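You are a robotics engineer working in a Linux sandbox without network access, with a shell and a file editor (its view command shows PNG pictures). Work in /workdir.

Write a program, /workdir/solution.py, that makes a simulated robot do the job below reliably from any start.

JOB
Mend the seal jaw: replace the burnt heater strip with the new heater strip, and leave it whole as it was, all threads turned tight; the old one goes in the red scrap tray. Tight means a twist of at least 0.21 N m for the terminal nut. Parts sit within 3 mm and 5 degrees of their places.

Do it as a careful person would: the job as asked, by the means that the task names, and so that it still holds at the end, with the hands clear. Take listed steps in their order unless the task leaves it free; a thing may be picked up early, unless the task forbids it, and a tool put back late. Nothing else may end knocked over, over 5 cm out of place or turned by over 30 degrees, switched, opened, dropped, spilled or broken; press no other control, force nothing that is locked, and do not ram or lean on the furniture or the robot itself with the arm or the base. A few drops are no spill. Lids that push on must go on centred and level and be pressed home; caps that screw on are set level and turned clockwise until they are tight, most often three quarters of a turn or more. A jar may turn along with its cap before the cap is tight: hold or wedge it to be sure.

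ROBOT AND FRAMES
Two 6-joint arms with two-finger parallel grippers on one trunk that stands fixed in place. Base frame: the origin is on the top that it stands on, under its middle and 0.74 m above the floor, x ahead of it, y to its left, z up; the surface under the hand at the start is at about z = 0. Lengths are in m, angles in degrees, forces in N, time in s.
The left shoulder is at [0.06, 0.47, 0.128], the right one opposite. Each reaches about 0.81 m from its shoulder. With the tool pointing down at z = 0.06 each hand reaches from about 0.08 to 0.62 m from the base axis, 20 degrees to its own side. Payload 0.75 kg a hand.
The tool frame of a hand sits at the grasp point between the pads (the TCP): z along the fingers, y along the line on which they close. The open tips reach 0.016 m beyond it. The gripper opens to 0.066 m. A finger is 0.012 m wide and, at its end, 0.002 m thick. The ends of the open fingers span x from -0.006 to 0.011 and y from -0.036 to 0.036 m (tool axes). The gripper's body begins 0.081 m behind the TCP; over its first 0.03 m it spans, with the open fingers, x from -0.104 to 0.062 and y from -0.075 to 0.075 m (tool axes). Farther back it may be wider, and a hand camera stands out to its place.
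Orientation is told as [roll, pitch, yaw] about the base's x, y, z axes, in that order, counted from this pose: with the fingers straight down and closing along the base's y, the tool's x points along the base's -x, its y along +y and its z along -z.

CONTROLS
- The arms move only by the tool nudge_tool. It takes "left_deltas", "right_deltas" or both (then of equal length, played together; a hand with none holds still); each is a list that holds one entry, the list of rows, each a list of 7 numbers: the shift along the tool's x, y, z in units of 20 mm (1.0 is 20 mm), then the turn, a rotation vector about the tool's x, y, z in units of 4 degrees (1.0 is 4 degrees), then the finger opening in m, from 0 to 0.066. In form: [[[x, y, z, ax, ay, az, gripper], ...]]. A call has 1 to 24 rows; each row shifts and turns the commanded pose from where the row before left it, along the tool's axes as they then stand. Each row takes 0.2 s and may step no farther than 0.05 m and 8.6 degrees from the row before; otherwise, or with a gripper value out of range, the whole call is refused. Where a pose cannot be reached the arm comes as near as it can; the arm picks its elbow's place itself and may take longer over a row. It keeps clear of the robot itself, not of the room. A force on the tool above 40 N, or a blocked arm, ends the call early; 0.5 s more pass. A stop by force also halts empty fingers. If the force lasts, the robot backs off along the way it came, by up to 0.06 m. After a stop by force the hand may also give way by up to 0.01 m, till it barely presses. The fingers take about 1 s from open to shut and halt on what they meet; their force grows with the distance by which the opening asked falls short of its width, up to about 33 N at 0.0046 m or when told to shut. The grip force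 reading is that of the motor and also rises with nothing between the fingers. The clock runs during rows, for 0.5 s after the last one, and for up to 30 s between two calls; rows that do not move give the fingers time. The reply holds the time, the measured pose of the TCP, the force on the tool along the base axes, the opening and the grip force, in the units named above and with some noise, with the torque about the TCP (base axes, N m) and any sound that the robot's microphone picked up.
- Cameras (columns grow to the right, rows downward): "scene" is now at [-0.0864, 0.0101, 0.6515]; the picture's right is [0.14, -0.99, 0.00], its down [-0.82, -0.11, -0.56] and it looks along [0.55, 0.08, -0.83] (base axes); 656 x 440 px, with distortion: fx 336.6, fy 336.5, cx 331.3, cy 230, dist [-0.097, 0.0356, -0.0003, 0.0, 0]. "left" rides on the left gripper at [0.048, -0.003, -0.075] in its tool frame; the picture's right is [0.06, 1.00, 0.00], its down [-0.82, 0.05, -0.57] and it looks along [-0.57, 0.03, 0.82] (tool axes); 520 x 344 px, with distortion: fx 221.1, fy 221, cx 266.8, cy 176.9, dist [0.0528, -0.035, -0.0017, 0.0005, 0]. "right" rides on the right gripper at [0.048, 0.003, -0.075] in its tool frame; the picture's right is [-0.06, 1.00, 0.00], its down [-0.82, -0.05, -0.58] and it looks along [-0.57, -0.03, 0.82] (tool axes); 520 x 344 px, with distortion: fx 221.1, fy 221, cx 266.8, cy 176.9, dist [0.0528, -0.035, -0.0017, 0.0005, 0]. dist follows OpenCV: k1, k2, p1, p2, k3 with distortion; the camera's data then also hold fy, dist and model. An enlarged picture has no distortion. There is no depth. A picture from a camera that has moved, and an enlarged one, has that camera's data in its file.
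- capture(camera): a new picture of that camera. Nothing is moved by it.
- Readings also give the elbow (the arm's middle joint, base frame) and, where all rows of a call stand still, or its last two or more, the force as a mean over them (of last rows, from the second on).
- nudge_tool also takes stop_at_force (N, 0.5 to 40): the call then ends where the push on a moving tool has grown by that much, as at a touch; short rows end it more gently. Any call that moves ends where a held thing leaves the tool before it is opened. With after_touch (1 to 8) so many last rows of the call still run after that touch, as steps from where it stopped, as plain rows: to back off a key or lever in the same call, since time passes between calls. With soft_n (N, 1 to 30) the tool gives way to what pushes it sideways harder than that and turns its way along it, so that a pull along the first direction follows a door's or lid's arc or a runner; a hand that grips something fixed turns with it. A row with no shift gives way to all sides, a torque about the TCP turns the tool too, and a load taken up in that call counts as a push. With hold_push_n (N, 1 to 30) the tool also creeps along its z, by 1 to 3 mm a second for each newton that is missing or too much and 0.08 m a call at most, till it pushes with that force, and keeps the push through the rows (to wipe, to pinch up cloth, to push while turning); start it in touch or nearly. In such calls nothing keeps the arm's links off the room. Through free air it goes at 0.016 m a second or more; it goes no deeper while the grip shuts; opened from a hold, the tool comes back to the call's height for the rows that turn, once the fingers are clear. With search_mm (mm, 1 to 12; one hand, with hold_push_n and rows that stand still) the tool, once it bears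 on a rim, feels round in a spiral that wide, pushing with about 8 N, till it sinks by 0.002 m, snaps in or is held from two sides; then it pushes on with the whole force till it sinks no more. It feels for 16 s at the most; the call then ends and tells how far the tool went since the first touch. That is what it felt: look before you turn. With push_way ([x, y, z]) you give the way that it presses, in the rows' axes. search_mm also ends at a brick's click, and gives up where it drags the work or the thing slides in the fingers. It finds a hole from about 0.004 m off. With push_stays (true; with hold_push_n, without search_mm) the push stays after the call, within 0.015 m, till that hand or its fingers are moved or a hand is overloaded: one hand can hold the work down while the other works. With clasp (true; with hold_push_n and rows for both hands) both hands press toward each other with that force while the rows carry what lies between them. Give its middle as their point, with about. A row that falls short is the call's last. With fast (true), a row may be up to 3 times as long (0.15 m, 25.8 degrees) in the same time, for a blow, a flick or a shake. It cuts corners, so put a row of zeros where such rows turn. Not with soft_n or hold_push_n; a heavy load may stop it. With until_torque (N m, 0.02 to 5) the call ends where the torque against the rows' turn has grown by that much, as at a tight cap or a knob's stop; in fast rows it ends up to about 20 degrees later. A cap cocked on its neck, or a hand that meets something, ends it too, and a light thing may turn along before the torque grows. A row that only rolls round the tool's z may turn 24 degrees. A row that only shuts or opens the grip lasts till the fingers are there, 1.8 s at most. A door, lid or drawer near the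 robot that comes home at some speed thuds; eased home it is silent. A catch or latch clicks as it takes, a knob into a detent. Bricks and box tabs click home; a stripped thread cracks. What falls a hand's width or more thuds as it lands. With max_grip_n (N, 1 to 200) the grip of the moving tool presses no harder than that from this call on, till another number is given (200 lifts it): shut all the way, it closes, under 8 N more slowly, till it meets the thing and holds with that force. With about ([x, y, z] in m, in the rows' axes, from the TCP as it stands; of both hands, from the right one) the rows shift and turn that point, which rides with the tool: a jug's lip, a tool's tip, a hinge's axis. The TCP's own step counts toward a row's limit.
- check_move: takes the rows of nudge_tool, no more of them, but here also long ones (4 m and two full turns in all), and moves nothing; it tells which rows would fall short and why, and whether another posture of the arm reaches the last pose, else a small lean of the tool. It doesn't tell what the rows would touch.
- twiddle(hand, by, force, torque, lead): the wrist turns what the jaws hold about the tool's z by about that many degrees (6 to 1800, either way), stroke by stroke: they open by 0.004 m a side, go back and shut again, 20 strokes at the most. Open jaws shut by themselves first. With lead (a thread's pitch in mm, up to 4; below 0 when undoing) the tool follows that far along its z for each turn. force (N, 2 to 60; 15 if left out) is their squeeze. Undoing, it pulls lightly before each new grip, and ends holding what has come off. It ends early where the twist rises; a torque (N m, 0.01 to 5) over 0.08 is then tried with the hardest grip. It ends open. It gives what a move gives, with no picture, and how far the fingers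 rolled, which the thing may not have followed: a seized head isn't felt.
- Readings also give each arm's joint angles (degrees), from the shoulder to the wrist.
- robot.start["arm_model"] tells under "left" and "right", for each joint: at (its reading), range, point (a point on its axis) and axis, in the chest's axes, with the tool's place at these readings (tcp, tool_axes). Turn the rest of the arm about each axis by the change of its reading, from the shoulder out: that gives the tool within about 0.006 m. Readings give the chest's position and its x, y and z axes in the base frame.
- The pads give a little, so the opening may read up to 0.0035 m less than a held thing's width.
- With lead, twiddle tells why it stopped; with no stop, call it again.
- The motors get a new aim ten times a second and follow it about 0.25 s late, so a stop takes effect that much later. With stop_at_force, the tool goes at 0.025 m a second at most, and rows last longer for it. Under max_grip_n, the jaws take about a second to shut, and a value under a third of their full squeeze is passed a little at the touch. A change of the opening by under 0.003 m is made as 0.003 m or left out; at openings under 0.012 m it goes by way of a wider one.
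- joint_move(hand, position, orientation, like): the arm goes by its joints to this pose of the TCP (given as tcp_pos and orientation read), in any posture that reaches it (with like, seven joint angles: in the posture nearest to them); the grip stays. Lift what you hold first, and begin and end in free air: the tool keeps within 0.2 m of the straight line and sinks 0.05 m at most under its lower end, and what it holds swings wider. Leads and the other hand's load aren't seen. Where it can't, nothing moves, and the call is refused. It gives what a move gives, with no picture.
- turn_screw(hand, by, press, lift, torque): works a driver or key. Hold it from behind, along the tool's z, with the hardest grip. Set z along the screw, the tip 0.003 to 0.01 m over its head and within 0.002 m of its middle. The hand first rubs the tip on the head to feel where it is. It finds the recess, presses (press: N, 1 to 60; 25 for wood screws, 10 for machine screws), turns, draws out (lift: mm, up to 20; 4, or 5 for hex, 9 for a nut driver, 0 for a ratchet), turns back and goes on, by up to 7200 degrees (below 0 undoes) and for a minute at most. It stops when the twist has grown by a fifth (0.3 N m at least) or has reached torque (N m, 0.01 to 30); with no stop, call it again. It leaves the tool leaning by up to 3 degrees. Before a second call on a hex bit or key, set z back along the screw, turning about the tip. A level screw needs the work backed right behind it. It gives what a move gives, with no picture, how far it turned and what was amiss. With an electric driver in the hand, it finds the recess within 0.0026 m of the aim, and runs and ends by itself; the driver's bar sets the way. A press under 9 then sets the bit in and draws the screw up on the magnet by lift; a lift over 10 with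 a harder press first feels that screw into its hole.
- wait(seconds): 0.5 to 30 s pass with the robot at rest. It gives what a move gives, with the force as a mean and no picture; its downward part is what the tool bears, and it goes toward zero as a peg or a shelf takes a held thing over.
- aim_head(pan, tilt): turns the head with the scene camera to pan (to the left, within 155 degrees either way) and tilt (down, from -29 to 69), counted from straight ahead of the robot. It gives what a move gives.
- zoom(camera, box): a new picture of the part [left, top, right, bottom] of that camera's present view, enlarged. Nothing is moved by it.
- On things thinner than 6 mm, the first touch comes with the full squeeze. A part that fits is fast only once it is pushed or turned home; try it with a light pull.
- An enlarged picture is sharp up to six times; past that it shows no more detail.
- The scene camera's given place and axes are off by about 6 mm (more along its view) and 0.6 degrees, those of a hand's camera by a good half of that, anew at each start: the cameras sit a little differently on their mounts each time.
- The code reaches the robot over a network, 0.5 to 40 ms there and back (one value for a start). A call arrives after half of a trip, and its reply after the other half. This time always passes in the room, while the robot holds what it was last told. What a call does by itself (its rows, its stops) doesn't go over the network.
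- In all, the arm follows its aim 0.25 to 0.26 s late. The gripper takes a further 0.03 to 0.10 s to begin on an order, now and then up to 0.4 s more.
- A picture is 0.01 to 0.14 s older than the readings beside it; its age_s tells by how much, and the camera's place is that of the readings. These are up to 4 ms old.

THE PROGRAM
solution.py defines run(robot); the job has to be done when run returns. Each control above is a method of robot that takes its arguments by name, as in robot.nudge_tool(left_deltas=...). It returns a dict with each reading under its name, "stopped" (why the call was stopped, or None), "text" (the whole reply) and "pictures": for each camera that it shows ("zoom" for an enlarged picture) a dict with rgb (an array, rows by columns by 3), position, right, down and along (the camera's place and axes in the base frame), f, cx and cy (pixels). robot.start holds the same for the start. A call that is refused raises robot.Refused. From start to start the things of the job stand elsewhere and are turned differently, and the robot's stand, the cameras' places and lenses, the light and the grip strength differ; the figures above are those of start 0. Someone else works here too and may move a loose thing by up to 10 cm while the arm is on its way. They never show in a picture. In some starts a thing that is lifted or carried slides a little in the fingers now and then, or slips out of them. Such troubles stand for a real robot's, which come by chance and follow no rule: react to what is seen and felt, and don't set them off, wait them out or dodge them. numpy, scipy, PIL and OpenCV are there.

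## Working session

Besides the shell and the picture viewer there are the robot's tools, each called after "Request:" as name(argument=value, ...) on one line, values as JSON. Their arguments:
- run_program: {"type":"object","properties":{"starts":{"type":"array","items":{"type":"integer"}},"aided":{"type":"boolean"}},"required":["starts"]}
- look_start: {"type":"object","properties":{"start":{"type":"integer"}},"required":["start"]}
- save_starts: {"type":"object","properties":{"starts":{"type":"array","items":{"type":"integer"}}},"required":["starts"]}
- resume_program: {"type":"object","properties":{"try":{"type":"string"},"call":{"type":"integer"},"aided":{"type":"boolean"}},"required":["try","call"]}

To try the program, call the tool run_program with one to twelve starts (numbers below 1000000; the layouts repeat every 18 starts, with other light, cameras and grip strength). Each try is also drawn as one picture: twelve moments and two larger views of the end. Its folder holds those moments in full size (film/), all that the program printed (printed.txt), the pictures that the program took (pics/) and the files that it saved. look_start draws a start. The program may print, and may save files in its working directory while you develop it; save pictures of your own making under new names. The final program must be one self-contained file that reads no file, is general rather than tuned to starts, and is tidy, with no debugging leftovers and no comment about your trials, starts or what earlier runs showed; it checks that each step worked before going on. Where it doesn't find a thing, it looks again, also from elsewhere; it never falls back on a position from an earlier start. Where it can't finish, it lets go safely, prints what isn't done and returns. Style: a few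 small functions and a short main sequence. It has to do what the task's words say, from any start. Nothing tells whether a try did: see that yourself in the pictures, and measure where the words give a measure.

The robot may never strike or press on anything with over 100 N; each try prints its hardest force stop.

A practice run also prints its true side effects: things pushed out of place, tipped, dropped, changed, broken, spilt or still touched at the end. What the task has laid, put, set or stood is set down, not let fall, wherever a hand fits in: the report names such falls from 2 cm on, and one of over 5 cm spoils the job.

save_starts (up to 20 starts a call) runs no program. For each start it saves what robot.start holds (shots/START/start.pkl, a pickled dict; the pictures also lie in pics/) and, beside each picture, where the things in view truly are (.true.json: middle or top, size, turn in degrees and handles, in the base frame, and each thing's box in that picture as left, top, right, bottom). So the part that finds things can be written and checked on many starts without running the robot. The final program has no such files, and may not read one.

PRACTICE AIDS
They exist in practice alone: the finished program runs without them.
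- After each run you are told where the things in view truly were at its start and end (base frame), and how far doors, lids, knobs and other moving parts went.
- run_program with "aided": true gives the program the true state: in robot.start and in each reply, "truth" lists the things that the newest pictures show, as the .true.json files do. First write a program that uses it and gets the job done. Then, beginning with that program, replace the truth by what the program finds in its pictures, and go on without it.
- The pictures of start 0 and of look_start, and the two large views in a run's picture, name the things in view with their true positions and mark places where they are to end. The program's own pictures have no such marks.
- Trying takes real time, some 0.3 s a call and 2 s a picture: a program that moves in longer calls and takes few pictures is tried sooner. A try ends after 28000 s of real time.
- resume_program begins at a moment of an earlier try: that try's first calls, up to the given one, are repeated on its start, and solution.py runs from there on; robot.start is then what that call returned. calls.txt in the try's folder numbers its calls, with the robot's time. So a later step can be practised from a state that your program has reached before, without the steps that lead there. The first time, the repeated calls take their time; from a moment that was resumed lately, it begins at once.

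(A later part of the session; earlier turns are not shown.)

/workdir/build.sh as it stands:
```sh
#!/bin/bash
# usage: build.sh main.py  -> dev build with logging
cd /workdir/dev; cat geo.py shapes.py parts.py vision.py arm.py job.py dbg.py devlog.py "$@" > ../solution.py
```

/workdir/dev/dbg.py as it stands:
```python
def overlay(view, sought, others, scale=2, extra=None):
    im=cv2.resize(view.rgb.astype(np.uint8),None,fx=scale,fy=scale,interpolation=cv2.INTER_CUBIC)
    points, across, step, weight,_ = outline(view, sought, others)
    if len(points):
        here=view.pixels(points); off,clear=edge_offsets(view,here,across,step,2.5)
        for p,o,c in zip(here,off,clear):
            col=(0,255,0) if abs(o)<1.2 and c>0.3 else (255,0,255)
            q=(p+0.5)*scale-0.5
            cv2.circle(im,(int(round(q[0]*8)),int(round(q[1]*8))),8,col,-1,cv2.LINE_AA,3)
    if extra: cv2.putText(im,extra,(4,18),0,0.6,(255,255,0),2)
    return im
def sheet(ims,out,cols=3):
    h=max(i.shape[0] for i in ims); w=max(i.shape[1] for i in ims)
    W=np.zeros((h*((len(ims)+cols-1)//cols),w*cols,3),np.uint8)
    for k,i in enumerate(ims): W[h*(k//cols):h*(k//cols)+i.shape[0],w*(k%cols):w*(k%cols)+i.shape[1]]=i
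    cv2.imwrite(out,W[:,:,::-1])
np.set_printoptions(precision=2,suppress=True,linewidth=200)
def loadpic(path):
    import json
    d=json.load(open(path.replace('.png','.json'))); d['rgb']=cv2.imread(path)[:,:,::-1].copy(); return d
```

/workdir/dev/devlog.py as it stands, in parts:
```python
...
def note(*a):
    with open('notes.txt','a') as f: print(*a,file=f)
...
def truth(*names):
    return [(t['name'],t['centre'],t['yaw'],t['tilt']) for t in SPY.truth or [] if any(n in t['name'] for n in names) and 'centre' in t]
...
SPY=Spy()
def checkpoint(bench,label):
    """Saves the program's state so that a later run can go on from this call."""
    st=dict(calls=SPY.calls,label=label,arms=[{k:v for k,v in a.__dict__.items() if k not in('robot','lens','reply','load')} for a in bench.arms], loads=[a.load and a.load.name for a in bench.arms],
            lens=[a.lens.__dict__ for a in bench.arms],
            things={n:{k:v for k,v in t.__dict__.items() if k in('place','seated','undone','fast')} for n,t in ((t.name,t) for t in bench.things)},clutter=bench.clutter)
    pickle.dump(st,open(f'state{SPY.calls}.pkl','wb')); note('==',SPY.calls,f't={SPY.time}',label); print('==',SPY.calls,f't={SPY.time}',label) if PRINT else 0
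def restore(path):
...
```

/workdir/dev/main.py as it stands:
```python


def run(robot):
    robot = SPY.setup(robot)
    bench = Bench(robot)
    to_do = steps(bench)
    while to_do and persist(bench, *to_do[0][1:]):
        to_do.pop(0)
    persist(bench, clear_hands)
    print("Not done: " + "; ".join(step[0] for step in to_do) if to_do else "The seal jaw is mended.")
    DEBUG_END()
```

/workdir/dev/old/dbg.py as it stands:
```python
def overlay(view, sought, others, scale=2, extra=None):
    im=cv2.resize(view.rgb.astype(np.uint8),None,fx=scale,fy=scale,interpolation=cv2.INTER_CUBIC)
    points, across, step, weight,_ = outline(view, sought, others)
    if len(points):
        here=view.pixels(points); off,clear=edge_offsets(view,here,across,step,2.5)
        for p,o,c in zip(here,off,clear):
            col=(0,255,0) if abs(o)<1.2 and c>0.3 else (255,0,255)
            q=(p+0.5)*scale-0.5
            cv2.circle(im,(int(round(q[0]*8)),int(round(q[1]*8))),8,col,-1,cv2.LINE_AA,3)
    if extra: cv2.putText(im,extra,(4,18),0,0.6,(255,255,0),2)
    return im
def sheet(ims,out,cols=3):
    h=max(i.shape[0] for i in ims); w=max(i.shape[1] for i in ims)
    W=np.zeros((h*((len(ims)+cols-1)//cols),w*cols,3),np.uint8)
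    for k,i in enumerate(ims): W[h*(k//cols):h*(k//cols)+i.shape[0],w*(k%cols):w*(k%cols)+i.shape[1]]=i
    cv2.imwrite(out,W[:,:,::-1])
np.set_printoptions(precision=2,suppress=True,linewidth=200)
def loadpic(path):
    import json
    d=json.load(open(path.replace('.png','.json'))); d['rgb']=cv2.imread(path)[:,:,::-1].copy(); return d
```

```bash
cd /workdir/dev; python3 - <<'E'
s=open('devlog.py').read()
s=s.replace("note('==',SPY.calls,f't={SPY.time}',label);","note('==',SPY.calls,f't={SPY.time}',label,truth(label.split()[-1]));")
open('devlog.py','w').write(s)
E
cd ..; ./build.sh main.py
```

```text
(no output)
```

Request:
run_program(starts=[0,1,2,9,12,15], aided=true)

```text
start 0: the program ran to its end; ended at 633 s after 272 calls; force stops 0; side effects: none; picture: runs/020_start0/film.png
truly, at the start (base frame, m): new heater strip middle [0.148, -0.249, 0.005], turned -117.0 degrees; seal cover middle [0.15, 0.05, 0.047], turned -90.0 degrees; clamp frame middle [0.15, 0.05, 0.05], turned -90.0 degrees; terminal nut middle [0.15, 0.15, 0.073], turned -90.0 degrees; terminal nut middle [0.15, -0.05, 0.073], turned -90.0 degrees; red scrap tray top [0.26, 0.33, 0.004], turned -90.0 degrees; leaflet middle [0.446, -0.069, 0.133], turned -83.0 degrees; red scrap tray middle [0.26, 0.33, 0.015], turned -90.0 degrees
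truly, at the end (base frame, m): new heater strip middle [0.148, -0.249, 0.005], turned -117.0 degrees; seal cover middle [0.15, 0.05, 0.047], turned -90.0 degrees; clamp frame middle [0.15, 0.05, 0.05], turned -90.0 degrees; ceramic bush middle [0.15, 0.15, 0.06], turned -90.0 degrees; ceramic bush middle [0.15, -0.05, 0.06], turned -90.0 degrees; terminal nut middle [0.15, 0.15, 0.079], turned 16.0 degrees; terminal nut middle [0.15, -0.05, 0.073], turned -90.0 degrees; red scrap tray top [0.26, 0.33, 0.004], turned -90.0 degrees; red scrap tray middle [0.26, 0.33, 0.015], turned -90.0 degrees; leaflet middle [0.446, -0.069, 0.133], turned -83.0 degrees
Mishap: the left nut does not come off.
Mishap: the left nut does not come off.
Mishap: the left nut does not come off.
Mishap: the left nut does not come off.
Mishap: the left nut does not come off.
Not done: take off the left nut; take off the left bush; take off the right nut; take off the right bush; bring the new strip within reach; take off the frame; take off the cover; put the burnt strip in the scrap tray; put on the new strip; put on the cover; put on the frame; put on the right bush; put on the left bush; put on the right nut; put on the left nut
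cost {'joint_move': (2, 2, 2), 'nudge_tool': (225, 712, 626), 'capture': (17, 18, 0), 'zoom': (23, 26, 0), 'aim_head': (5, 5, 5)} real 796

start 1: the program ran to its end; ended at 188 s after 98 calls; force stops 0; side effects: none; picture: runs/020_start1/film.png
truly, at the start (base frame, m): new heater strip middle [0.222, -0.28, 0.005], turned 163.0 degrees; seal cover middle [0.2, -0.1, 0.047], turned -90.0 degrees; clamp frame middle [0.2, -0.1, 0.05], turned -90.0 degrees; terminal nut middle [0.2, 0.0, 0.073], turned -90.0 degrees; terminal nut middle [0.2, -0.2, 0.073], turned -90.0 degrees; red scrap tray top [0.31, 0.18, 0.004], turned -90.0 degrees; leaflet middle [0.532, -0.115, 0.133], turned -86.0 degrees; red scrap tray middle [0.31, 0.18, 0.015], turned -90.0 degrees
truly, at the end (base frame, m): new heater strip middle [0.222, -0.28, 0.005], turned 163.0 degrees; seal cover middle [0.2, -0.1, 0.047], turned -90.0 degrees; clamp frame middle [0.2, -0.1, 0.05], turned -90.0 degrees; ceramic bush middle [0.2, 0.0, 0.06], turned -90.0 degrees; ceramic bush middle [0.2, -0.2, 0.06], turned -90.0 degrees; terminal nut middle [0.2, 0.0, 0.079], turned 152.0 degrees; terminal nut middle [0.2, -0.2, 0.073], turned -90.0 degrees; red scrap tray top [0.31, 0.18, 0.004], turned -90.0 degrees; red scrap tray middle [0.31, 0.18, 0.015], turned -90.0 degrees; leaflet middle [0.532, -0.115, 0.133], turned -86.0 degrees
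Mishap: the left nut does not come off.
Mishap: the left nut is not where it was.
Mishap: the left nut is not where it was.
Mishap: the left nut is not where it was.
Mishap: the left nut is not where it was.
Not done: take off the left nut; take off the left bush; take off the right nut; take off the right bush; bring the new strip within reach; take off the frame; take off the cover; put the burnt strip in the scrap tray; put on the new strip; put on the cover; put on the frame; put on the right bush; put on the left bush; put on the right nut; put on the left nut
cost {'joint_move': (2, 2, 2), 'nudge_tool': (57, 213, 181), 'capture': (14, 18, 0), 'zoom': (20, 29, 0), 'aim_head': (5, 8, 5)} real 294

start 2: the program ran to its end; ended at 649 s after 279 calls; force stops 0; side effects: none; picture: runs/020_start2/film.png
truly, at the start (base frame, m): new heater strip middle [0.164, -0.077, 0.005], turned -39.0 degrees; seal cover middle [0.3, 0.05, 0.047], turned -90.0 degrees; clamp frame middle [0.3, 0.05, 0.05], turned -90.0 degrees; ceramic bush middle [0.3, 0.15, 0.06], turned -90.0 degrees; terminal nut middle [0.3, 0.15, 0.073], turned -90.0 degrees; terminal nut middle [0.3, -0.05, 0.073], turned -90.0 degrees; red scrap tray top [0.41, 0.33, 0.004], turned -90.0 degrees; red scrap tray middle [0.41, 0.33, 0.015], turned -90.0 degrees; leaflet middle [0.636, -0.008, 0.133], turned -98.0 degrees
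truly, at the end (base frame, m): new heater strip middle [0.164, -0.077, 0.005], turned -39.0 degrees; seal cover middle [0.3, 0.05, 0.047], turned -90.0 degrees; clamp frame middle [0.3, 0.05, 0.05], turned -90.0 degrees; ceramic bush middle [0.3, 0.15, 0.06], turned -90.0 degrees; ceramic bush middle [0.3, -0.05, 0.06], turned -90.0 degrees; terminal nut middle [0.3, 0.15, 0.079], turned 146.0 degrees; terminal nut middle [0.3, -0.05, 0.073], turned -90.0 degrees; burnt heater strip middle [0.3, 0.05, 0.041], turned -90.0 degrees; red scrap tray top [0.41, 0.33, 0.004], turned -90.0 degrees; red scrap tray middle [0.41, 0.33, 0.015], turned -90.0 degrees
Mishap: the left nut does not come off.
Mishap: the left nut does not come off.
Mishap: the left nut does not come off.
Mishap: the left nut does not come off.
Mishap: the left nut does not come off.
Not done: take off the left nut; take off the left bush; take off the right nut; take off the right bush; bring the new strip within reach; take off the frame; take off the cover; put the burnt strip in the scrap tray; put on the new strip; put on the cover; put on the frame; put on the right bush; put on the left bush; put on the right nut; put on the left nut
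cost {'joint_move': (2, 2, 2), 'nudge_tool': (232, 766, 642), 'capture': (17, 20, 0), 'zoom': (23, 27, 0), 'aim_head': (5, 5, 5)} real 854

start 9: the program ran to its end; ended at 363 s after 179 calls; force stops 5, the hardest at 40 N; side effects: none; picture: runs/020_start9/film.png
truly, at the start (base frame, m): new heater strip middle [0.193, -0.158, 0.005], turned 115.0 degrees; seal cover middle [0.3, -0.1, 0.047], turned -90.0 degrees; clamp frame middle [0.3, -0.1, 0.05], turned -90.0 degrees; ceramic bush middle [0.3, 0.0, 0.06], turned -90.0 degrees; ceramic bush middle [0.3, -0.2, 0.06], turned -90.0 degrees; terminal nut middle [0.3, 0.0, 0.073], turned -90.0 degrees; terminal nut middle [0.3, -0.2, 0.073], turned -90.0 degrees; red scrap tray top [0.41, 0.18, 0.004], turned -90.0 degrees; red scrap tray middle [0.41, 0.18, 0.015], turned -90.0 degrees; leaflet middle [0.577, -0.207, 0.133], turned -92.0 degrees
truly, at the end (base frame, m): new heater strip middle [0.193, -0.158, 0.005], turned 115.0 degrees; seal cover middle [0.3, -0.1, 0.047], turned -90.0 degrees; clamp frame middle [0.3, -0.1, 0.05], turned -90.0 degrees; ceramic bush middle [0.299, 0.0, 0.06], turned -88.0 degrees; ceramic bush middle [0.3, -0.2, 0.06], turned -90.0 degrees; terminal nut middle [0.253, 0.054, 0.008], turned -151.0 degrees; terminal nut middle [0.3, -0.2, 0.073], turned -90.0 degrees; red scrap tray top [0.41, 0.18, 0.004], turned -90.0 degrees; red scrap tray middle [0.41, 0.18, 0.015], turned -90.0 degrees; leaflet middle [0.577, -0.207, 0.133], turned -92.0 degrees
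Mishap: the left nut does not come off.
Mishap: the hand cannot turn round the left nut.
Mishap: the hand cannot turn round the left nut.
Mishap: the hand cannot turn round the left nut.
Mishap: the hand cannot turn round the left nut.
Not done: take off the left nut; take off the left bush; take off the right nut; take off the right bush; bring the new strip within reach; take off the frame; take off the cover; put the burnt strip in the scrap tray; put on the new strip; put on the cover; put on the frame; put on the right bush; put on the left bush; put on the right nut; put on the left nut
cost {'joint_move': (14, 12, 11), 'nudge_tool': (120, 382, 347), 'capture': (17, 20, 0), 'zoom': (23, 29, 0), 'aim_head': (5, 6, 5)} real 479

start 12: the program ran to its end; ended at 642 s after 277 calls; force stops 0; side effects: none; picture: runs/020_start12/film.png
truly, at the start (base frame, m): new heater strip middle [0.347, -0.301, 0.005], turned -135.0 degrees; seal cover middle [0.2, 0.05, 0.047], turned -90.0 degrees; clamp frame middle [0.2, 0.05, 0.05], turned -90.0 degrees; terminal nut middle [0.2, 0.15, 0.073], turned -90.0 degrees; terminal nut middle [0.2, -0.05, 0.073], turned -90.0 degrees; red scrap tray top [0.31, 0.33, 0.004], turned -90.0 degrees; leaflet middle [0.556, 0.068, 0.133], turned -91.0 degrees; red scrap tray middle [0.31, 0.33, 0.015], turned -90.0 degrees
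truly, at the end (base frame, m): new heater strip middle [0.347, -0.301, 0.005], turned -135.0 degrees; seal cover middle [0.2, 0.05, 0.047], turned -90.0 degrees; clamp frame middle [0.2, 0.05, 0.05], turned -90.0 degrees; ceramic bush middle [0.2, 0.15, 0.06], turned -90.0 degrees; ceramic bush middle [0.2, -0.05, 0.06], turned -90.0 degrees; terminal nut middle [0.2, 0.15, 0.079], turned 103.0 degrees; terminal nut middle [0.2, -0.05, 0.073], turned -90.0 degrees; red scrap tray top [0.31, 0.33, 0.004], turned -90.0 degrees; red scrap tray middle [0.31, 0.33, 0.015], turned -90.0 degrees; leaflet middle [0.556, 0.068, 0.133], turned -91.0 degrees
Mishap: the left nut does not come off.
Mishap: the left nut does not come off.
Mishap: the left nut does not come off.
Mishap: the left nut does not come off.
Mishap: the left nut does not come off.
Not done: take off the left nut; take off the left bush; take off the right nut; take off the right bush; bring the new strip within reach; take off the frame; take off the cover; put the burnt strip in the scrap tray; put on the new strip; put on the cover; put on the frame; put on the right bush; put on the left bush; put on the right nut; put on the left nut
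cost {'joint_move': (2, 2, 2), 'nudge_tool': (230, 748, 635), 'capture': (17, 19, 0), 'zoom': (23, 27, 0), 'aim_head': (5, 5, 5)} real 834

start 15: the program ran to its end; ended at 643 s after 285 calls; force stops 0; side effects: none; picture: runs/020_start15/film.png
truly, at the start (base frame, m): new heater strip middle [0.315, -0.289, 0.005], turned 125.0 degrees; seal cover middle [0.3, -0.05, 0.047], turned -90.0 degrees; clamp frame middle [0.3, -0.05, 0.05], turned -90.0 degrees; ceramic bush middle [0.3, 0.05, 0.06], turned -90.0 degrees; ceramic bush middle [0.3, -0.15, 0.06], turned -90.0 degrees; terminal nut middle [0.3, 0.05, 0.073], turned -90.0 degrees; terminal nut middle [0.3, -0.15, 0.073], turned -90.0 degrees; red scrap tray top [0.41, 0.23, 0.004], turned -90.0 degrees; red scrap tray middle [0.41, 0.23, 0.015], turned -90.0 degrees; leaflet middle [0.618, 0.029, 0.133], turned -88.0 degrees
truly, at the end (base frame, m): new heater strip middle [0.315, -0.289, 0.005], turned 125.0 degrees; seal cover middle [0.3, -0.05, 0.047], turned -90.0 degrees; clamp frame middle [0.3, -0.05, 0.05], turned -90.0 degrees; ceramic bush middle [0.3, 0.05, 0.06], turned -90.0 degrees; ceramic bush middle [0.3, -0.15, 0.06], turned -90.0 degrees; terminal nut middle [0.3, 0.05, 0.079], turned -82.0 degrees; terminal nut middle [0.3, -0.15, 0.073], turned -90.0 degrees; red scrap tray top [0.41, 0.23, 0.004], turned -90.0 degrees; red scrap tray middle [0.41, 0.23, 0.015], turned -90.0 degrees
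Mishap: the left nut does not come off.
Mishap: the left nut does not come off.
Mishap: the left nut does not come off.
Mishap: the left nut does not come off.
Mishap: the left nut does not come off.
Not done: take off the left nut; take off the left bush; take off the right nut; take off the right bush; bring the new strip within reach; take off the frame; take off the cover; put the burnt strip in the scrap tray; put on the new strip; put on the cover; put on the frame; put on the right bush; put on the left bush; put on the right nut; put on the left nut
cost {'joint_move': (2, 1, 2), 'nudge_tool': (238, 715, 636), 'capture': (17, 18, 0), 'zoom': (23, 26, 0), 'aim_head': (5, 4, 5)} real 796
```

```bash
cd /workdir; for d in runs/020*; do echo $d; grep -E "TROUBLE|!!" $d/notes.txt | grep -v "torque grew" | cut -c1-200; done; ls -la --time-style=full-iso runs/020*/notes.txt runs/020*/solution.py
```

```text
runs/020_start0
TROUBLE 61 the left nut does not come off
TROUBLE 113 the left nut does not come off
TROUBLE 165 the left nut does not come off
TROUBLE 217 the left nut does not come off
TROUBLE 270 the left nut does not come off
runs/020_start1
TROUBLE 61 the left nut does not come off
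TROUBLE 70 the left nut is not where it was
TROUBLE 81 the left nut is not where it was
TROUBLE 89 the left nut is not where it was
TROUBLE 97 the left nut is not where it was
runs/020_start12
TROUBLE 62 the left nut does not come off
TROUBLE 115 the left nut does not come off
TROUBLE 168 the left nut does not come off
TROUBLE 221 the left nut does not come off
TROUBLE 275 the left nut does not come off
runs/020_start15
TROUBLE 63 the left nut does not come off
TROUBLE 119 the left nut does not come off
TROUBLE 175 the left nut does not come off
TROUBLE 227 the left nut does not come off
TROUBLE 283 the left nut does not come off
runs/020_start2
TROUBLE 62 the left nut does not come off
TROUBLE 115 the left nut does not come off
TROUBLE 170 the left nut does not come off
TROUBLE 223 the left nut does not come off
TROUBLE 277 the left nut does not come off
runs/020_start9
TROUBLE 61 the left nut does not come off
!! 80 ['time: 170.9', "left joints allow a turn about the tool's z of: [260.0, -80.0]", 'stopped in row 6 (left hand): the held thing left the tool; the commanded pose is now the measured one']
!! 87 ['time: 188.5', "left joints allow a turn about the tool's z of: [110.0, -230.0]", 'stops so far: 1, the hardest at 40 N', 'stopped in row 3 (left hand): the force on the tool passed its limit a
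!! 89 ['time: 191.8', 'left hand out of reach, approached as far as the arm can: row 8 (row 8: joint 6 at its end (1 is at the shoulder); short by 0.001 m and 23.0 degrees)', "left joints allow a turn
TROUBLE 90 the hand cannot turn round the left nut
!! 111 ['time: 234.0', "left joints allow a turn about the tool's z of: [240.0, -110.0]", 'stops so far: 2, the hardest at 40 N', 'stopped in row 6 (left hand): the force on the tool passed its limit 
!! 116 ['time: 246.2', "left joints allow a turn about the tool's z of: [100.0, -250.0]", 'stops so far: 3, the hardest at 40 N', 'stopped in row 3 (left hand): the force on the tool passed its limit 
!! 118 ['time: 249.4', 'left hand out of reach, approached as far as the arm can: row 7 (row 7: joint 6 at its end (1 is at the shoulder); short by 0.002 m and 16.0 degrees)', "left joints allow a tur
TROUBLE 119 the hand cannot turn round the left nut
!! 144 ['time: 297.9', "left joints allow a turn about the tool's z of: [250.0, -90.0]", 'stops so far: 3, the hardest at 40 N', 'stopped in row 5 (left hand): the held thing left the tool; the comman
!! 147 ['time: 303.9', "left joints allow a turn about the tool's z of: [110.0, -240.0]", 'stops so far: 4, the hardest at 40 N', 'stopped in row 3 (left hand): the force on the tool passed its limit 
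!! 149 ['time: 307.0', 'left hand out of reach, approached as far as the arm can: row 7 (row 7: joint 6 at its end (1 is at the shoulder); short by 0.001 m and 7.0 degrees)', "left joints allow a turn
TROUBLE 150 the hand cannot turn round the left nut
!! 170 ['time: 343.5', "left joints allow a turn about the tool's z of: [240.0, -100.0]", 'stops so far: 4, the hardest at 40 N', 'stopped in row 5 (left hand): the held thing left the tool; the comma
!! 173 ['time: 349.2', "left joints allow a turn about the tool's z of: [100.0, -240.0]", 'stops so far: 5, the hardest at 40 N', 'stopped in row 4 (left hand): the force on the tool passed its limit 
!! 175 ['time: 352.2', 'left hand out of reach, approached as far as the arm can: row 7 (row 7: joint 6 at its end (1 is at the shoulder); short by 0.001 m and 8.0 degrees)', "left joints allow a turn
TROUBLE 176 the hand cannot turn round the left nut
-rw-r--r-- 1 agent agent  8133 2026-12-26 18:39:57.493193103 +0000 runs/020_start0/notes.txt
-rw-r--r-- 1 agent agent 55886 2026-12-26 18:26:39.616944813 +0000 runs/020_start0/solution.py
-rw-r--r-- 1 agent agent  4406 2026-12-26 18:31:11.537741620 +0000 runs/020_start1/notes.txt
-rw-r--r-- 1 agent agent 55886 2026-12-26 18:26:16.177954961 +0000 runs/020_start1/solution.py
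-rw-r--r-- 1 agent agent  8131 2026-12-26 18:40:12.461192431 +0000 runs/020_start12/notes.txt
-rw-r--r-- 1 agent agent 55886 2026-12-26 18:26:17.779677972 +0000 runs/020_start12/solution.py
-rw-r--r-- 1 agent agent  8124 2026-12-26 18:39:56.729327354 +0000 runs/020_start15/notes.txt
-rw-r--r-- 1 agent agent 55886 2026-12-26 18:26:39.468113450 +0000 runs/020_start15/solution.py
-rw-r--r-- 1 agent agent  8120 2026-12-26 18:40:32.585191527 +0000 runs/020_start2/notes.txt
-rw-r--r-- 1 agent agent 55886 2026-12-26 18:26:17.408697797 +0000 runs/020_start2/solution.py
-rw-r--r-- 1 agent agent  8807 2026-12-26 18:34:14.909208488 +0000 runs/020_start9/notes.txt
-rw-r--r-- 1 agent agent 55886 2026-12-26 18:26:15.119772711 +0000 runs/020_start9/solution.py
```

```bash
cd /workdir; ls runs | tail -12; cat build.sh; wc -l dev/*.py; cat dev/job.py
```

```text
015_start4
016_start4
017_start4
018_start4
019_start0
019_start5
020_start0
020_start1
020_start12
020_start15
020_start2
020_start9
#!/bin/bash
# usage: build.sh main.py  -> dev build with logging
cd /workdir/dev; cat geo.py shapes.py parts.py vision.py arm.py job.py dbg.py devlog.py "$@" > ../solution.py
  217 dev/arm.py
   20 dev/b1.py
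    9 dev/b2.py
   13 dev/b3.py
   20 dev/b4.py
    8 dev/b5.py
   15 dev/b6.py
   10 dev/b7.py
   28 dev/b8.py
    7 dev/b9.py
   55 dev/ba.py
    7 dev/cheat.py
   20 dev/dbg.py
   52 dev/devlog.py
   25 dev/e10.py
   17 dev/e11.py
   14 dev/e12.py
   16 dev/e3.py
   20 dev/e4.py
   30 dev/e5.py
   17 dev/e6.py
    9 dev/e7.py
   22 dev/e8.py
   30 dev/e9.py
   52 dev/geo.py
  522 dev/job.py
   11 dev/main.py
    9 dev/off.py
   25 dev/parts.py
   27 dev/parts_rib.py
   10 dev/s1.py
   14 dev/s2.py
   16 dev/s3.py
   11 dev/s4.py
    9 dev/s5.py
   28 dev/s6.py
    7 dev/s7.py
    4 dev/s8.py
   44 dev/shapes.py
  215 dev/vision.py
 1685 total
# ---------------------------------------------------------------- the things on the bench

STUD, TIP, CARRY = 100, 74, 88
PITCH, TURNS, STROKE, TIGHT = 1.0, 6, 165, 0.36
TABLE = ground(350, 550, 0, 5) + (300, 0, 0)


class Thing:
    """A thing with its believed place; a part also has a seat on the jaw and a way to be held."""

    def __init__(self, name, shape, width=0, hold=0, seat=(0, 0, 0), seated=True):
        self.name, self.shape, self.width, self.hold, self.seat = name, shape, width, hold, pose(seat)
        self.round, self.seated, self.place = seat[1] != 0, seated, None
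        self.undone, self.fast = 0, False


class Bench:
    def __init__(self, robot):
        self.robot, self.arms = robot, [Arm(robot, side) for side in ("left", "right")]
        self.jaw, self.tray = Thing("jaw", BASE), Thing("scrap tray", TRAY, seated=False)
        self.burnt = Thing("burnt strip", BURNT, 14, 16, (0, 0, 36))
        self.new = Thing("new strip", STRIP, 14, 16, (0, 0, 36), seated=False)
        self.stack = [Thing("cover", COVER, 19.4, 28, (0, 0, 36)), Thing("frame", FRAME, 44, 17, (0, 0, 46))]
        for name, shape, width, z in (("bush", BUSH, 17.6, 54), ("nut", NUT, 29.7, 66)):
            self.stack += [Thing(f"{end} {name}", shape, width, 18, (0, y, z)) for end, y in (("right", -STUD), ("left", STUD))]
        self.things = [self.jaw, self.tray, self.burnt, self.new] + self.stack
        self.clutter = np.zeros(TABLE.shape[:2], np.uint8)

    def shapes(self, *but):
        for arm in self.arms:
            if arm.load:
                arm.load.place = arm.tool @ arm.held
        return [(t.shape, t.place) for t in self.things if t.place is not None and t not in but]

    def seat(self, part):
        return self.jaw.place @ part.seat


# ---------------------------------------------------------------- choosing grips and places

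def hand_pose(at, yaw):
    return pose(at, (0, 0, yaw)) @ DOWN


def grips(arm, part):
    """Hand poses in the part's frame that close across its middle, the most upright first."""
    leans = [(0, a) for a in range(8 if part.round else 1)] + [(-a * arm.sign, 0) for a in (4, 8, 12, 16, 20)]
    return [pose((0, 0, part.hold - 16 + norm(lean) / 12), (*lean, 0)) @ hand_pose((0, 0, 16), -90 * arm.sign)
            for lean in leans]


def facing(arm, part, place):
    """The same place of a symmetric part, counted so that the hand's camera is on the arm's own side."""
    yaw = yaw_of(place)
    wanted = 0 if part.round else (yaw - 30 * arm.sign + 90) % 180 - 90 + 30 * arm.sign
    return place @ pose(turn=(0, 0, wanted - yaw))


def wrists(arm, part, grip, place):
    """Where the wrist is while the part lies at that place, and while it is carried over it."""
    low = carry(facing(arm, part, place) @ grip, WRIST)
    return np.array([low, low + (0, 0, CARRY - place[2, 3])])


def choose_grip(bench, part, *places):
    """The arm and the most upright grip that serve all these places, or None."""
    ways = [(k, -arm.room(wrists(arm, part, grip, places[-1])).min(), arm, grip)
            for arm in bench.arms for k, grip in enumerate(grips(arm, part))
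            if all(arm.room(wrists(arm, part, grip, T)).min() > 0 for T in places)]
    return min(ways, key=lambda way: way[:2])[2:] if ways else None


def stamp(image, shape, place, origin, margin=0):
    """Marks a thing's footprint on a map of the table."""
    cells = (carry(place, edge_points(shape)) - origin)[:, 1::-1] / 5
    footprint = cv2.convexHull(cells.round().astype(np.int32))
    cv2.polylines(image, [footprint], True, 1, 1 + 2 * margin // 5)
    return cv2.fillConvexPoly(image, footprint, 1)


def free_spot(bench, part, *ways):
    """A free place on the table, near the part's seat, that these arms reach with these grips."""
    taken, spots = bench.clutter | (TABLE[..., 0] < 70), []
    for thing in bench.things:
        if thing is bench.jaw or not thing.seated and thing is not part:
            stamp(taken, thing.shape, thing.place, TABLE[0, 0], 25 if thing.width else 35)
    wish = carry(bench.jaw.place, (-40 * part.round, 2 * part.seat[1, 3], 0))
    for yaw in (0,) if part.round else (0, -30, 30, -60, 60, 90):
        turn = pose(turn=(0, 0, yaw))
        free = cv2.dilate(taken, stamp(np.zeros((53, 53), np.uint8), part.shape, turn, (-130, -130, 0))) == 0
        for arm, grip in ways:
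            free &= arm.room(TABLE[:, :, None] + wrists(arm, part, grip, turn)).min(-1) > 12
        cost = np.where(free, norm(TABLE - wish, axis=-1) + abs(yaw), np.inf)
        spots.append((cost.min(), pose(TABLE.reshape(-1, 3)[cost.argmin()]) @ turn))
    cost, spot = min(spots, key=lambda pair: pair[0])
    if np.isinf(cost):
        raise Trouble(f"there is no room to lay down the {part.name}")
    return spot


# ---------------------------------------------------------------- getting about

def travel(arm, goal, height):
    """Up to a safe height of the grasp point, over, and down to the goal."""
    start = arm.tool
    top = max(height, min(start[2, 3], goal[2, 3]))
    ways = [raised(T, top - T[2, 3]) for T in (start, goal) if T[2, 3] < top - 3]
    arm.move(*ways, goal)


def withdraw(arm):
    aside = hand_pose((250, 360 * arm.sign, 250), 0)
    if norm(gap(arm.tool, aside)) > 40:
        travel(arm, aside, 120)


# ---------------------------------------------------------------- looking with the head

def overview(bench, pan=0):
    """A picture of the head's camera, with both arms out of the way."""
    for arm in bench.arms:
        withdraw(arm)
    bench.robot.aim_head(pan=pan, tilt=58)
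    return View(bench.robot.capture(camera="scene")["pictures"]["scene"])


def confirm(bench, view, sought, others, guess):
    """Fits things near a guessed place to the head's picture, enlarged; returns their place or None."""
    points = np.vstack([carry(guess @ T, edge_points(shape)) for shape, T in sought])
    if view.shows(points).mean() < 0.7:
        return None
    at = view.pixels(points)
    margin = 22 + 0.25 * np.ptp(at, axis=0).max()
    frame = np.clip([at.min(0) - margin, at.max(0) + margin], 0, view.rgb.shape[1::-1]).astype(int).ravel().tolist()
    close = View(bench.robot.zoom(camera="scene", box=frame)["pictures"]["zoom"])
    sought = [(shape, guess @ T) for shape, T in sought]
    x, share, left = fit([close], sought, others, guess, spread(5, 5, 0.3, 0.5, 0.5, 2.5))
    DEBUG(None, "scene", [close], [sought, others], guess, x, share, left)
    return view.told @ guess @ pose((*x[:2], 0), (0, 0, x[5])) if share > SEEN else None


def spot(bench, view, thing):
    """The thing's place in the head's picture: where it was, on its seat, or anywhere on the table."""
    eye = inv(view.told)
    others = [(shape, eye @ T) for shape, T in bench.shapes(thing)]
    sought = [(t.shape, t.seat) for t in bench.things if t.seated] if thing is bench.jaw else [(thing.shape, pose())]
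    known = [] if thing.place is None else [thing.place] + [bench.seat(thing)] * (thing.width > 0)
    for guess in known:
        if confirm(bench, view, sought, others, eye @ guess) is not None:
            return guess
    for guess in scan(view, sought, others, eye @ pose((280, 0, 0)), 480, (0,) if thing.round else range(-90, 90, 5))[:6]:
        place = confirm(bench, view, sought, others, guess)
        if place is not None:
            return place
    return None


def survey(bench):
    """Finds the jaw once and all loose things anew, turning the head where one is missing."""
    missing = [t for t in bench.things if not t.seated or t is bench.jaw and t.place is None]
    for pan in (0, 30, -30):
        view = overview(bench, pan)
        for thing in missing[:]:
            place = spot(bench, view, thing)
            note("spot", thing.name, None if place is None else (place[:3, 3], yaw_of(place)))
            if place is not None:
                missing.remove(thing)
                thing.place = place
                thing.seated = norm(gap(place, bench.seat(thing))) < 1
                for part in bench.things if thing is bench.jaw else ():
                    part.place = bench.seat(part) if part.seated else None
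            elif thing is bench.jaw:
                break
        if not missing:
            return map_clutter(bench, view)
    raise Trouble(f"the {missing[0].name} is not to be seen")


def map_clutter(bench, view):
    """Marks, with a margin, where the picture shows something else than the bare table or the known things."""
    eye = inv(view.told)
    points = carry(eye, TABLE)
    image = top_view(view, points, [(shape, eye @ T) for shape, T in bench.shapes()])
    image = np.nan_to_num(image - np.nanmedian(image, axis=(0, 1)))
    odd = (image[..., 0] < -0.8) | (norm(image[..., 1:], axis=-1) > 0.09)
    odd |= ~view.shows(points.reshape(-1, 3)).reshape(odd.shape)
    odd = cv2.erode(odd.astype(np.uint8), np.ones((5, 5)))
    bench.clutter = cv2.dilate(odd, cv2.getStructuringElement(cv2.MORPH_ELLIPSE, (23, 23)))


# ---------------------------------------------------------------- looking with a hand

def marks(thing, place):
    """The points of a thing that tell most about its place."""
    return carry(place, [(0, y, 8) for y in ((0,) if thing.round else (-90, 0, 90))])


def see_jaw(bench, arm, part, views=None):
    """Corrects the arm's errors by a look at the jaw round the part's seat; an empty hand remembers them."""
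    seat, fixed = bench.seat(part), [t for t in bench.things if t.seated]
    views = views or arm.pictures(*marks(part, seat))
    seen = arm.sight(views, [(t.shape, t.place) for t in fixed], bench.shapes(*fixed), seat[:3, 3]) is not None
    if seen and not arm.load:
        arm.lessons[part.seat[1, 3]] = arm.error, arm.doubt
    return seen


def see_loose(bench, arm, thing, slack):
    """Looks at a thing that lies flat within slack (mm) of its believed place, and corrects that place."""
    loose = spread(slack, slack, 0.3, 1.5, 1.5, 0.01 if thing.round else slack / 3)
    views = arm.pictures(*marks(thing, thing.place))
    motion = arm.sight(views, [(thing.shape, thing.place)], bench.shapes(thing), thing.place[:3, 3], loose)
    if motion is not None:
        seen = motion @ thing.place
        thing.place = pose((*seen[:2, 3], thing.place[2, 3]), (0, 0, yaw_of(seen)))
    return motion is not None


def see_held(bench, arm):
    """Corrects the held part's pose in the hand by a look at it."""
    part = arm.load
    views, others = arm.pictures(*marks(part, arm.tool @ arm.held)), bench.shapes(part)
    snug = spread(0.2, 1, 1, *((0.5, 0.2, 0.01) if part.round else (1, 0.2, 0.4)))
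    fits = [arm.match(views, [(part.shape, part.place)], others, part.place, snug)[:2]]
    if fits[0][1] < 0.7:
        x, share, _ = arm.match(views, [(part.shape, part.place)], others, part.place, snug + spread(0, 4, 3, 5, 0, 0))
        fits.append((x, share - 0.1))
    x, share = max(fits, key=lambda pair: pair[1])
    if share > 0.45:
        arm.held = arm.held @ pose(x[:3], x[3:])
    return share > 0.45


def see_seated(bench, arm, part):
    """Measures where on the jaw a part has come to lie."""
    views = arm.pictures(*marks(part, part.place))
    see_jaw(bench, arm, part, views)
    doubt = spread(1, 1.5, 0.3, 0.1, 0.1, 0.01 if part.round else 0.5)
    x, share, _ = arm.match(views, [(part.shape, part.place)], bench.shapes(part), part.place, doubt)
    if share < SEEN or norm(x) > 4:
        raise Trouble(f"the {part.name} is not seen on its seat")
    part.place = part.place @ pose(x[:3], x[3:])


# ---------------------------------------------------------------- the nuts

def holds(arm):
    """Pulls lightly; tells whether the nut in the fingers is on its thread."""
    before = arm.tool
    if arm.move(raised(before, 11), free=False)[2] < 6:
        return False
    arm.move(before, free=False)
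    return True


def stroke(arm, nut, way, **options):
    """Grips the nut afresh and turns it one stroke (way 1 undoes); tells whether the stroke ran to its end."""
    back = rolled(raised(arm.sent, way * PITCH * STROKE / 360), -way * STROKE)
    if not arm.send([nut.width + 12] + back + [0], max_grip_n=200 if way > 0 else 18):
        raise Trouble(f"the hand cannot turn round the {nut.name}")
    start = arm.q[5]
    whole = arm.send(back[-3::-1], **options)
    nut.undone += start - arm.q[5]
    note("stroke", round(nut.undone), round(arm.opening, 1), gap(nut.place, arm.tool)[:3], arm.reply[arm.side + "_wrist_torque"][2])
    return whole


def unscrew(arm, nut):
    """Turns the nut off its stud and keeps hold of it."""
    nut.fast = False
    if arm.sign > 0:
        arm.send(rolled(arm.sent, STROKE))
    for _ in range(360 * (TURNS + 3) // STROKE):
        stroke(arm, nut, 1)
        if nut.undone > 360 * TURNS and not holds(arm):
            nut.undone = 360 * TURNS
            arm.move(raised(arm.tool, 10), free=False)
            if arm.sign > 0:
                arm.send(rolled(arm.sent, -STROKE))
            return
    raise Trouble(f"the {nut.name} does not come off")


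def twist(arm):
    """Turns the hand a little clockwise and returns the torque against that."""
    arm.send([arm.sent @ pose(turn=(0, 0, 4))] * 3)
    return arm.reply[arm.side + "_wrist_torque"][2]


def tighten(arm, nut, goal):
    """Turns the nut in small steps with the hardest grip; returns the greatest torque beyond the wrist's friction."""
    arm.send([nut.width + 12])
    arm.settle(goal)
    friction, most = max(twist(arm), 0.03), 0
    arm.send([0], max_grip_n=200)
    for _ in range(20):
        most = max(most, twist(arm) - friction)
        note("twist", friction, arm.reply[arm.side + "_wrist_torque"][2], arm.q[5], arm.opening)
        if most > TIGHT:
            break
    return most


def screw_on(arm, nut, goal):
    """Starts the held nut on its thread, runs it down and tightens it."""
    for _ in range(3):
        arm.settle(raised(goal, TURNS * PITCH + 7), 0.6)
        feel_down(arm, raised(goal, TURNS * PITCH))
        arm.send(rolled(arm.sent, -STROKE))
        if holds(arm):
            break
        arm.send(rolled(arm.sent, STROKE))
    else:
        raise Trouble(f"the {nut.name} does not take its thread")
    arm.load, nut.seated, nut.place, nut.undone = None, True, goal @ arm.held, 360 * TURNS - STROKE
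    for _ in range(360 * (TURNS + 2) // STROKE):
        if not stroke(arm, nut, -1, until_torque=0.15):
            torque = tighten(arm, nut, goal)
            if torque > 0.8 * TIGHT:
                nut.fast = nut.undone < 300
                print(f"{nut.name}: {torque:.2f} N m")
                return
            arm.send([nut.width + 12])
            arm.settle(raised(goal @ pose(turn=(0, 0, STROKE)), max(nut.undone, 0) / 360 * PITCH))
    raise Trouble(f"the {nut.name} does not get tight")


# ---------------------------------------------------------------- taking and setting down

def approach(bench, arm, part, grip):
    """Brings the open fingers round the part, looking at it on the way down."""
    for other in bench.arms:
        if other is not arm:
            withdraw(other)
    arm.grip = min(part.width + 16, 66)
    part.place = facing(arm, part, part.place)
    travel(arm, raised(part.place @ grip, 45), 115)
    for height, slack in ((16, 7), (0, 1)):
        if not (see_jaw(bench, arm, part) if part.seated else see_loose(bench, arm, part, slack)):
            arm.doubt = arm.doubt + DOUBT * (0.5 if part.seated else 0.1)
            raise Trouble(f"the {part.name} is not where it was")
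        arm.move(raised(part.place @ grip, height))
    arm.settle(part.place @ grip)


def take(bench, arm, part, grip):
    """Grips the part, frees it from the jaw if it is there, and lifts it."""
    approach(bench, arm, part, grip)
    held = pose((inv(arm.tool) @ part.place @ grip)[:3, 3] * (1, 0, 1)) @ inv(grip)
    if part.seated and part.shape is NUT:
        unscrew(arm, part)
    arm.load, arm.held, part.seated = part, held, False
    arm.send([0], max_grip_n=200)
    note("shut", part.name, arm.opening, held[:3, 3])
    if arm.move(raised(arm.tool, CARRY + part.hold - arm.tool[2, 3]), step=12, free=False)[2] > 6:
        raise Trouble(f"the {part.name} is stuck")


def fetch(bench, part, target):
    """Takes the part with an arm that can bring it to the target, handing it over on the table if need be."""
    way = choose_grip(bench, part, part.place, target) or hand_over(bench, part, target)
    note("fetch", part.name, way[0].side, turn_of(way[1] @ DOWN))
    take(bench, way[0], part, way[1])
    return way[0]


def hand_over(bench, part, target):
    """Lays the part where an arm that reaches the target can take it; returns that arm and its grip."""
    first, second = (choose_grip(bench, part, place) for place in (part.place, target))
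    if not (first and second):
        raise Trouble(f"the {part.name} or its goal is out of reach")
    place = free_spot(bench, part, first, second)
    take(bench, first[0], part, first[1])
    lay_down(bench, first[0], place)
    return second


def release(arm, place):
    """Opens the fingers and rises clear of the part."""
    part, arm.load = arm.load, None
    part.place = place
    arm.send([min(part.width + 16, 66)])
    arm.move(raised(arm.tool, 36))


def lay_down(bench, arm, place=None):
    """Sets the held part down at a place, or else on a free spot."""
    part = arm.load
    place = facing(arm, part, free_spot(bench, part, (arm, inv(arm.held))) if place is None else place)
    travel(arm, raised(place @ inv(arm.held), 25), CARRY + part.hold)
    see_held(bench, arm)
    miss = arm.move(raised(place @ inv(arm.held), -3), step=8, free=False)
    note("down", part.name, place[:3, 3], yaw_of(place), miss, arm.opening)
    if miss[2] < -8:
        stamp(bench.clutter, part.shape, place, TABLE[0, 0], 35)
        raise Trouble(f"something lies where the {part.name} was to go")
    release(arm, place)
    if not see_loose(bench, arm, part, 2):
        raise Trouble(f"the {part.name} is not seen where it was laid")


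def feel_down(arm, goal):
    """Lowers the held part to a hand pose; where it rests on a rim, lets the robot feel for the hole."""
    arm.move(goal, step=3, free=False, push=3)
    note("   feel", gap(goal, arm.tool))
    if arm.tool[2, 3] - goal[2, 3] > 1.5:
        if arm.send([arm.sent], hold_push_n=6, search_mm=5):
            arm.regain()
        note("   search", gap(goal, arm.tool))
    return arm.tool[2, 3] - goal[2, 3] < 1.5


def line_up(bench, arm):
    """Brings the held part over its seat and looks at both; returns the seat as the hand faces it."""
    part = arm.load
    seat = facing(arm, part, bench.seat(part))
    arm.error, arm.doubt = arm.lessons.get(part.seat[1, 3], (arm.error, arm.doubt))
    travel(arm, raised(seat @ inv(arm.held), CARRY - seat[2, 3]), CARRY + part.hold)
    if part.shape is NUT and arm.sign > 0:
        arm.send(rolled(arm.sent, STROKE))
        seat = seat @ pose(turn=(0, 0, STROKE))
    if not see_held(bench, arm):
        raise Trouble(f"the {part.name} is not seen in the fingers")
    if not see_jaw(bench, arm, part) and part.seat[1, 3] not in arm.lessons:
        raise Trouble("the jaw is not seen")
    note("held", arm.held[:3, 3], turn_of(arm.held @ DOWN))
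    return seat


def fit_on(bench, arm):
    """Puts the held part on its seat and checks it there."""
    part, seat = arm.load, line_up(bench, arm)
    goal = seat @ inv(arm.held)
    if part.shape is NUT:
        screw_on(arm, part, goal)
        arm.send([part.width + 16])
        arm.move(raised(arm.tool, 36))
        return
    rim = 10 if part.shape is COVER else TIP - seat[2, 3]
    arm.settle(raised(goal, rim + 5), 0.6)
    note("above", gap(raised(goal, rim + 5), arm.tool))
    if not (feel_down(arm, raised(goal, rim - 3)) and feel_down(arm, goal)):
        raise Trouble(f"the {part.name} does not go down on its seat")
    release(arm, seat)
    see_seated(bench, arm, part)
    note("seated", gap(seat, part.place))
    part.seated, part.fast = True, part.shape is not COVER or abs((inv(seat) @ part.place)[0, 3]) < 0.9


# ---------------------------------------------------------------- the steps of the job

def prepare(bench):
    for arm in bench.arms:
        arm.regain()
        withdraw(arm)
        for lower in (0, 60, 50):
            arm.move(raised(arm.tool, -lower))
            if arm.calibrate():
                break


def bring_near(bench, part):
    if not choose_grip(bench, part, part.place, bench.seat(part)):
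        hand_over(bench, part, bench.seat(part))


def take_off(bench, part):
    if part.seated:
        lay_down(bench, fetch(bench, part, bench.seat(part)))


def scrap(bench, part):
    bed = raised(bench.tray.place, 4)
    if part.seated or (abs(carry(inv(bed) @ part.place, edge_points(part.shape))).max(0) > (51, 136, 14)).any():
        arm = fetch(bench, part, bed)
        travel(arm, raised(facing(arm, part, bed) @ inv(arm.held), 70), CARRY + part.hold)
        if not see_loose(bench, arm, bench.tray, 7):
            raise Trouble("the scrap tray is not where it was")
        lay_down(bench, arm, raised(bench.tray.place, 4))


def put_on(bench, part):
    for _ in range(3):
        if not part.fast:
            fit_on(bench, fetch(bench, part, bench.seat(part)))
    if part.shape is NUT and not part.fast:
        raise Trouble(f"the {part.name} binds before it is down")


def clear_hands(bench):
    """Lays down whatever is held, and takes the open hands out of the way."""
    for arm in bench.arms:
        if arm.load:
            lay_down(bench, arm)
        if arm.grip < 1:
            arm.send([min(arm.opening + 16, 66)])
        withdraw(arm)


def persist(bench, step, *part):
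    """Does a step; after a mishap it clears the hands, looks round and tries again."""
    for attempt in range(5):
        try:
            if attempt:
                clear_hands(bench)
                survey(bench)
            step(bench, *part)
            checkpoint(bench, step.__name__ + " " + "".join(p.name for p in part))
            return True
        except (Trouble, bench.robot.Refused) as trouble:
            note("TROUBLE", SPY.calls, trouble)
            print(f"Mishap: {trouble}.")
    return False


def steps(bench):
    """What is to be done, in order: words, step and the part it concerns."""
    off = [(f"take off the {part.name}", take_off, part) for part in [bench.stack[k] for k in (5, 3, 4, 2, 1, 0)]]
    return [("check the hands' cameras", prepare), ("find the things", survey), *off[:4],
            ("bring the new strip within reach", bring_near, bench.new), *off[4:],
            ("put the burnt strip in the scrap tray", scrap, bench.burnt),
            *[(f"put on the {part.name}", put_on, part) for part in [bench.new] + bench.stack]]
```

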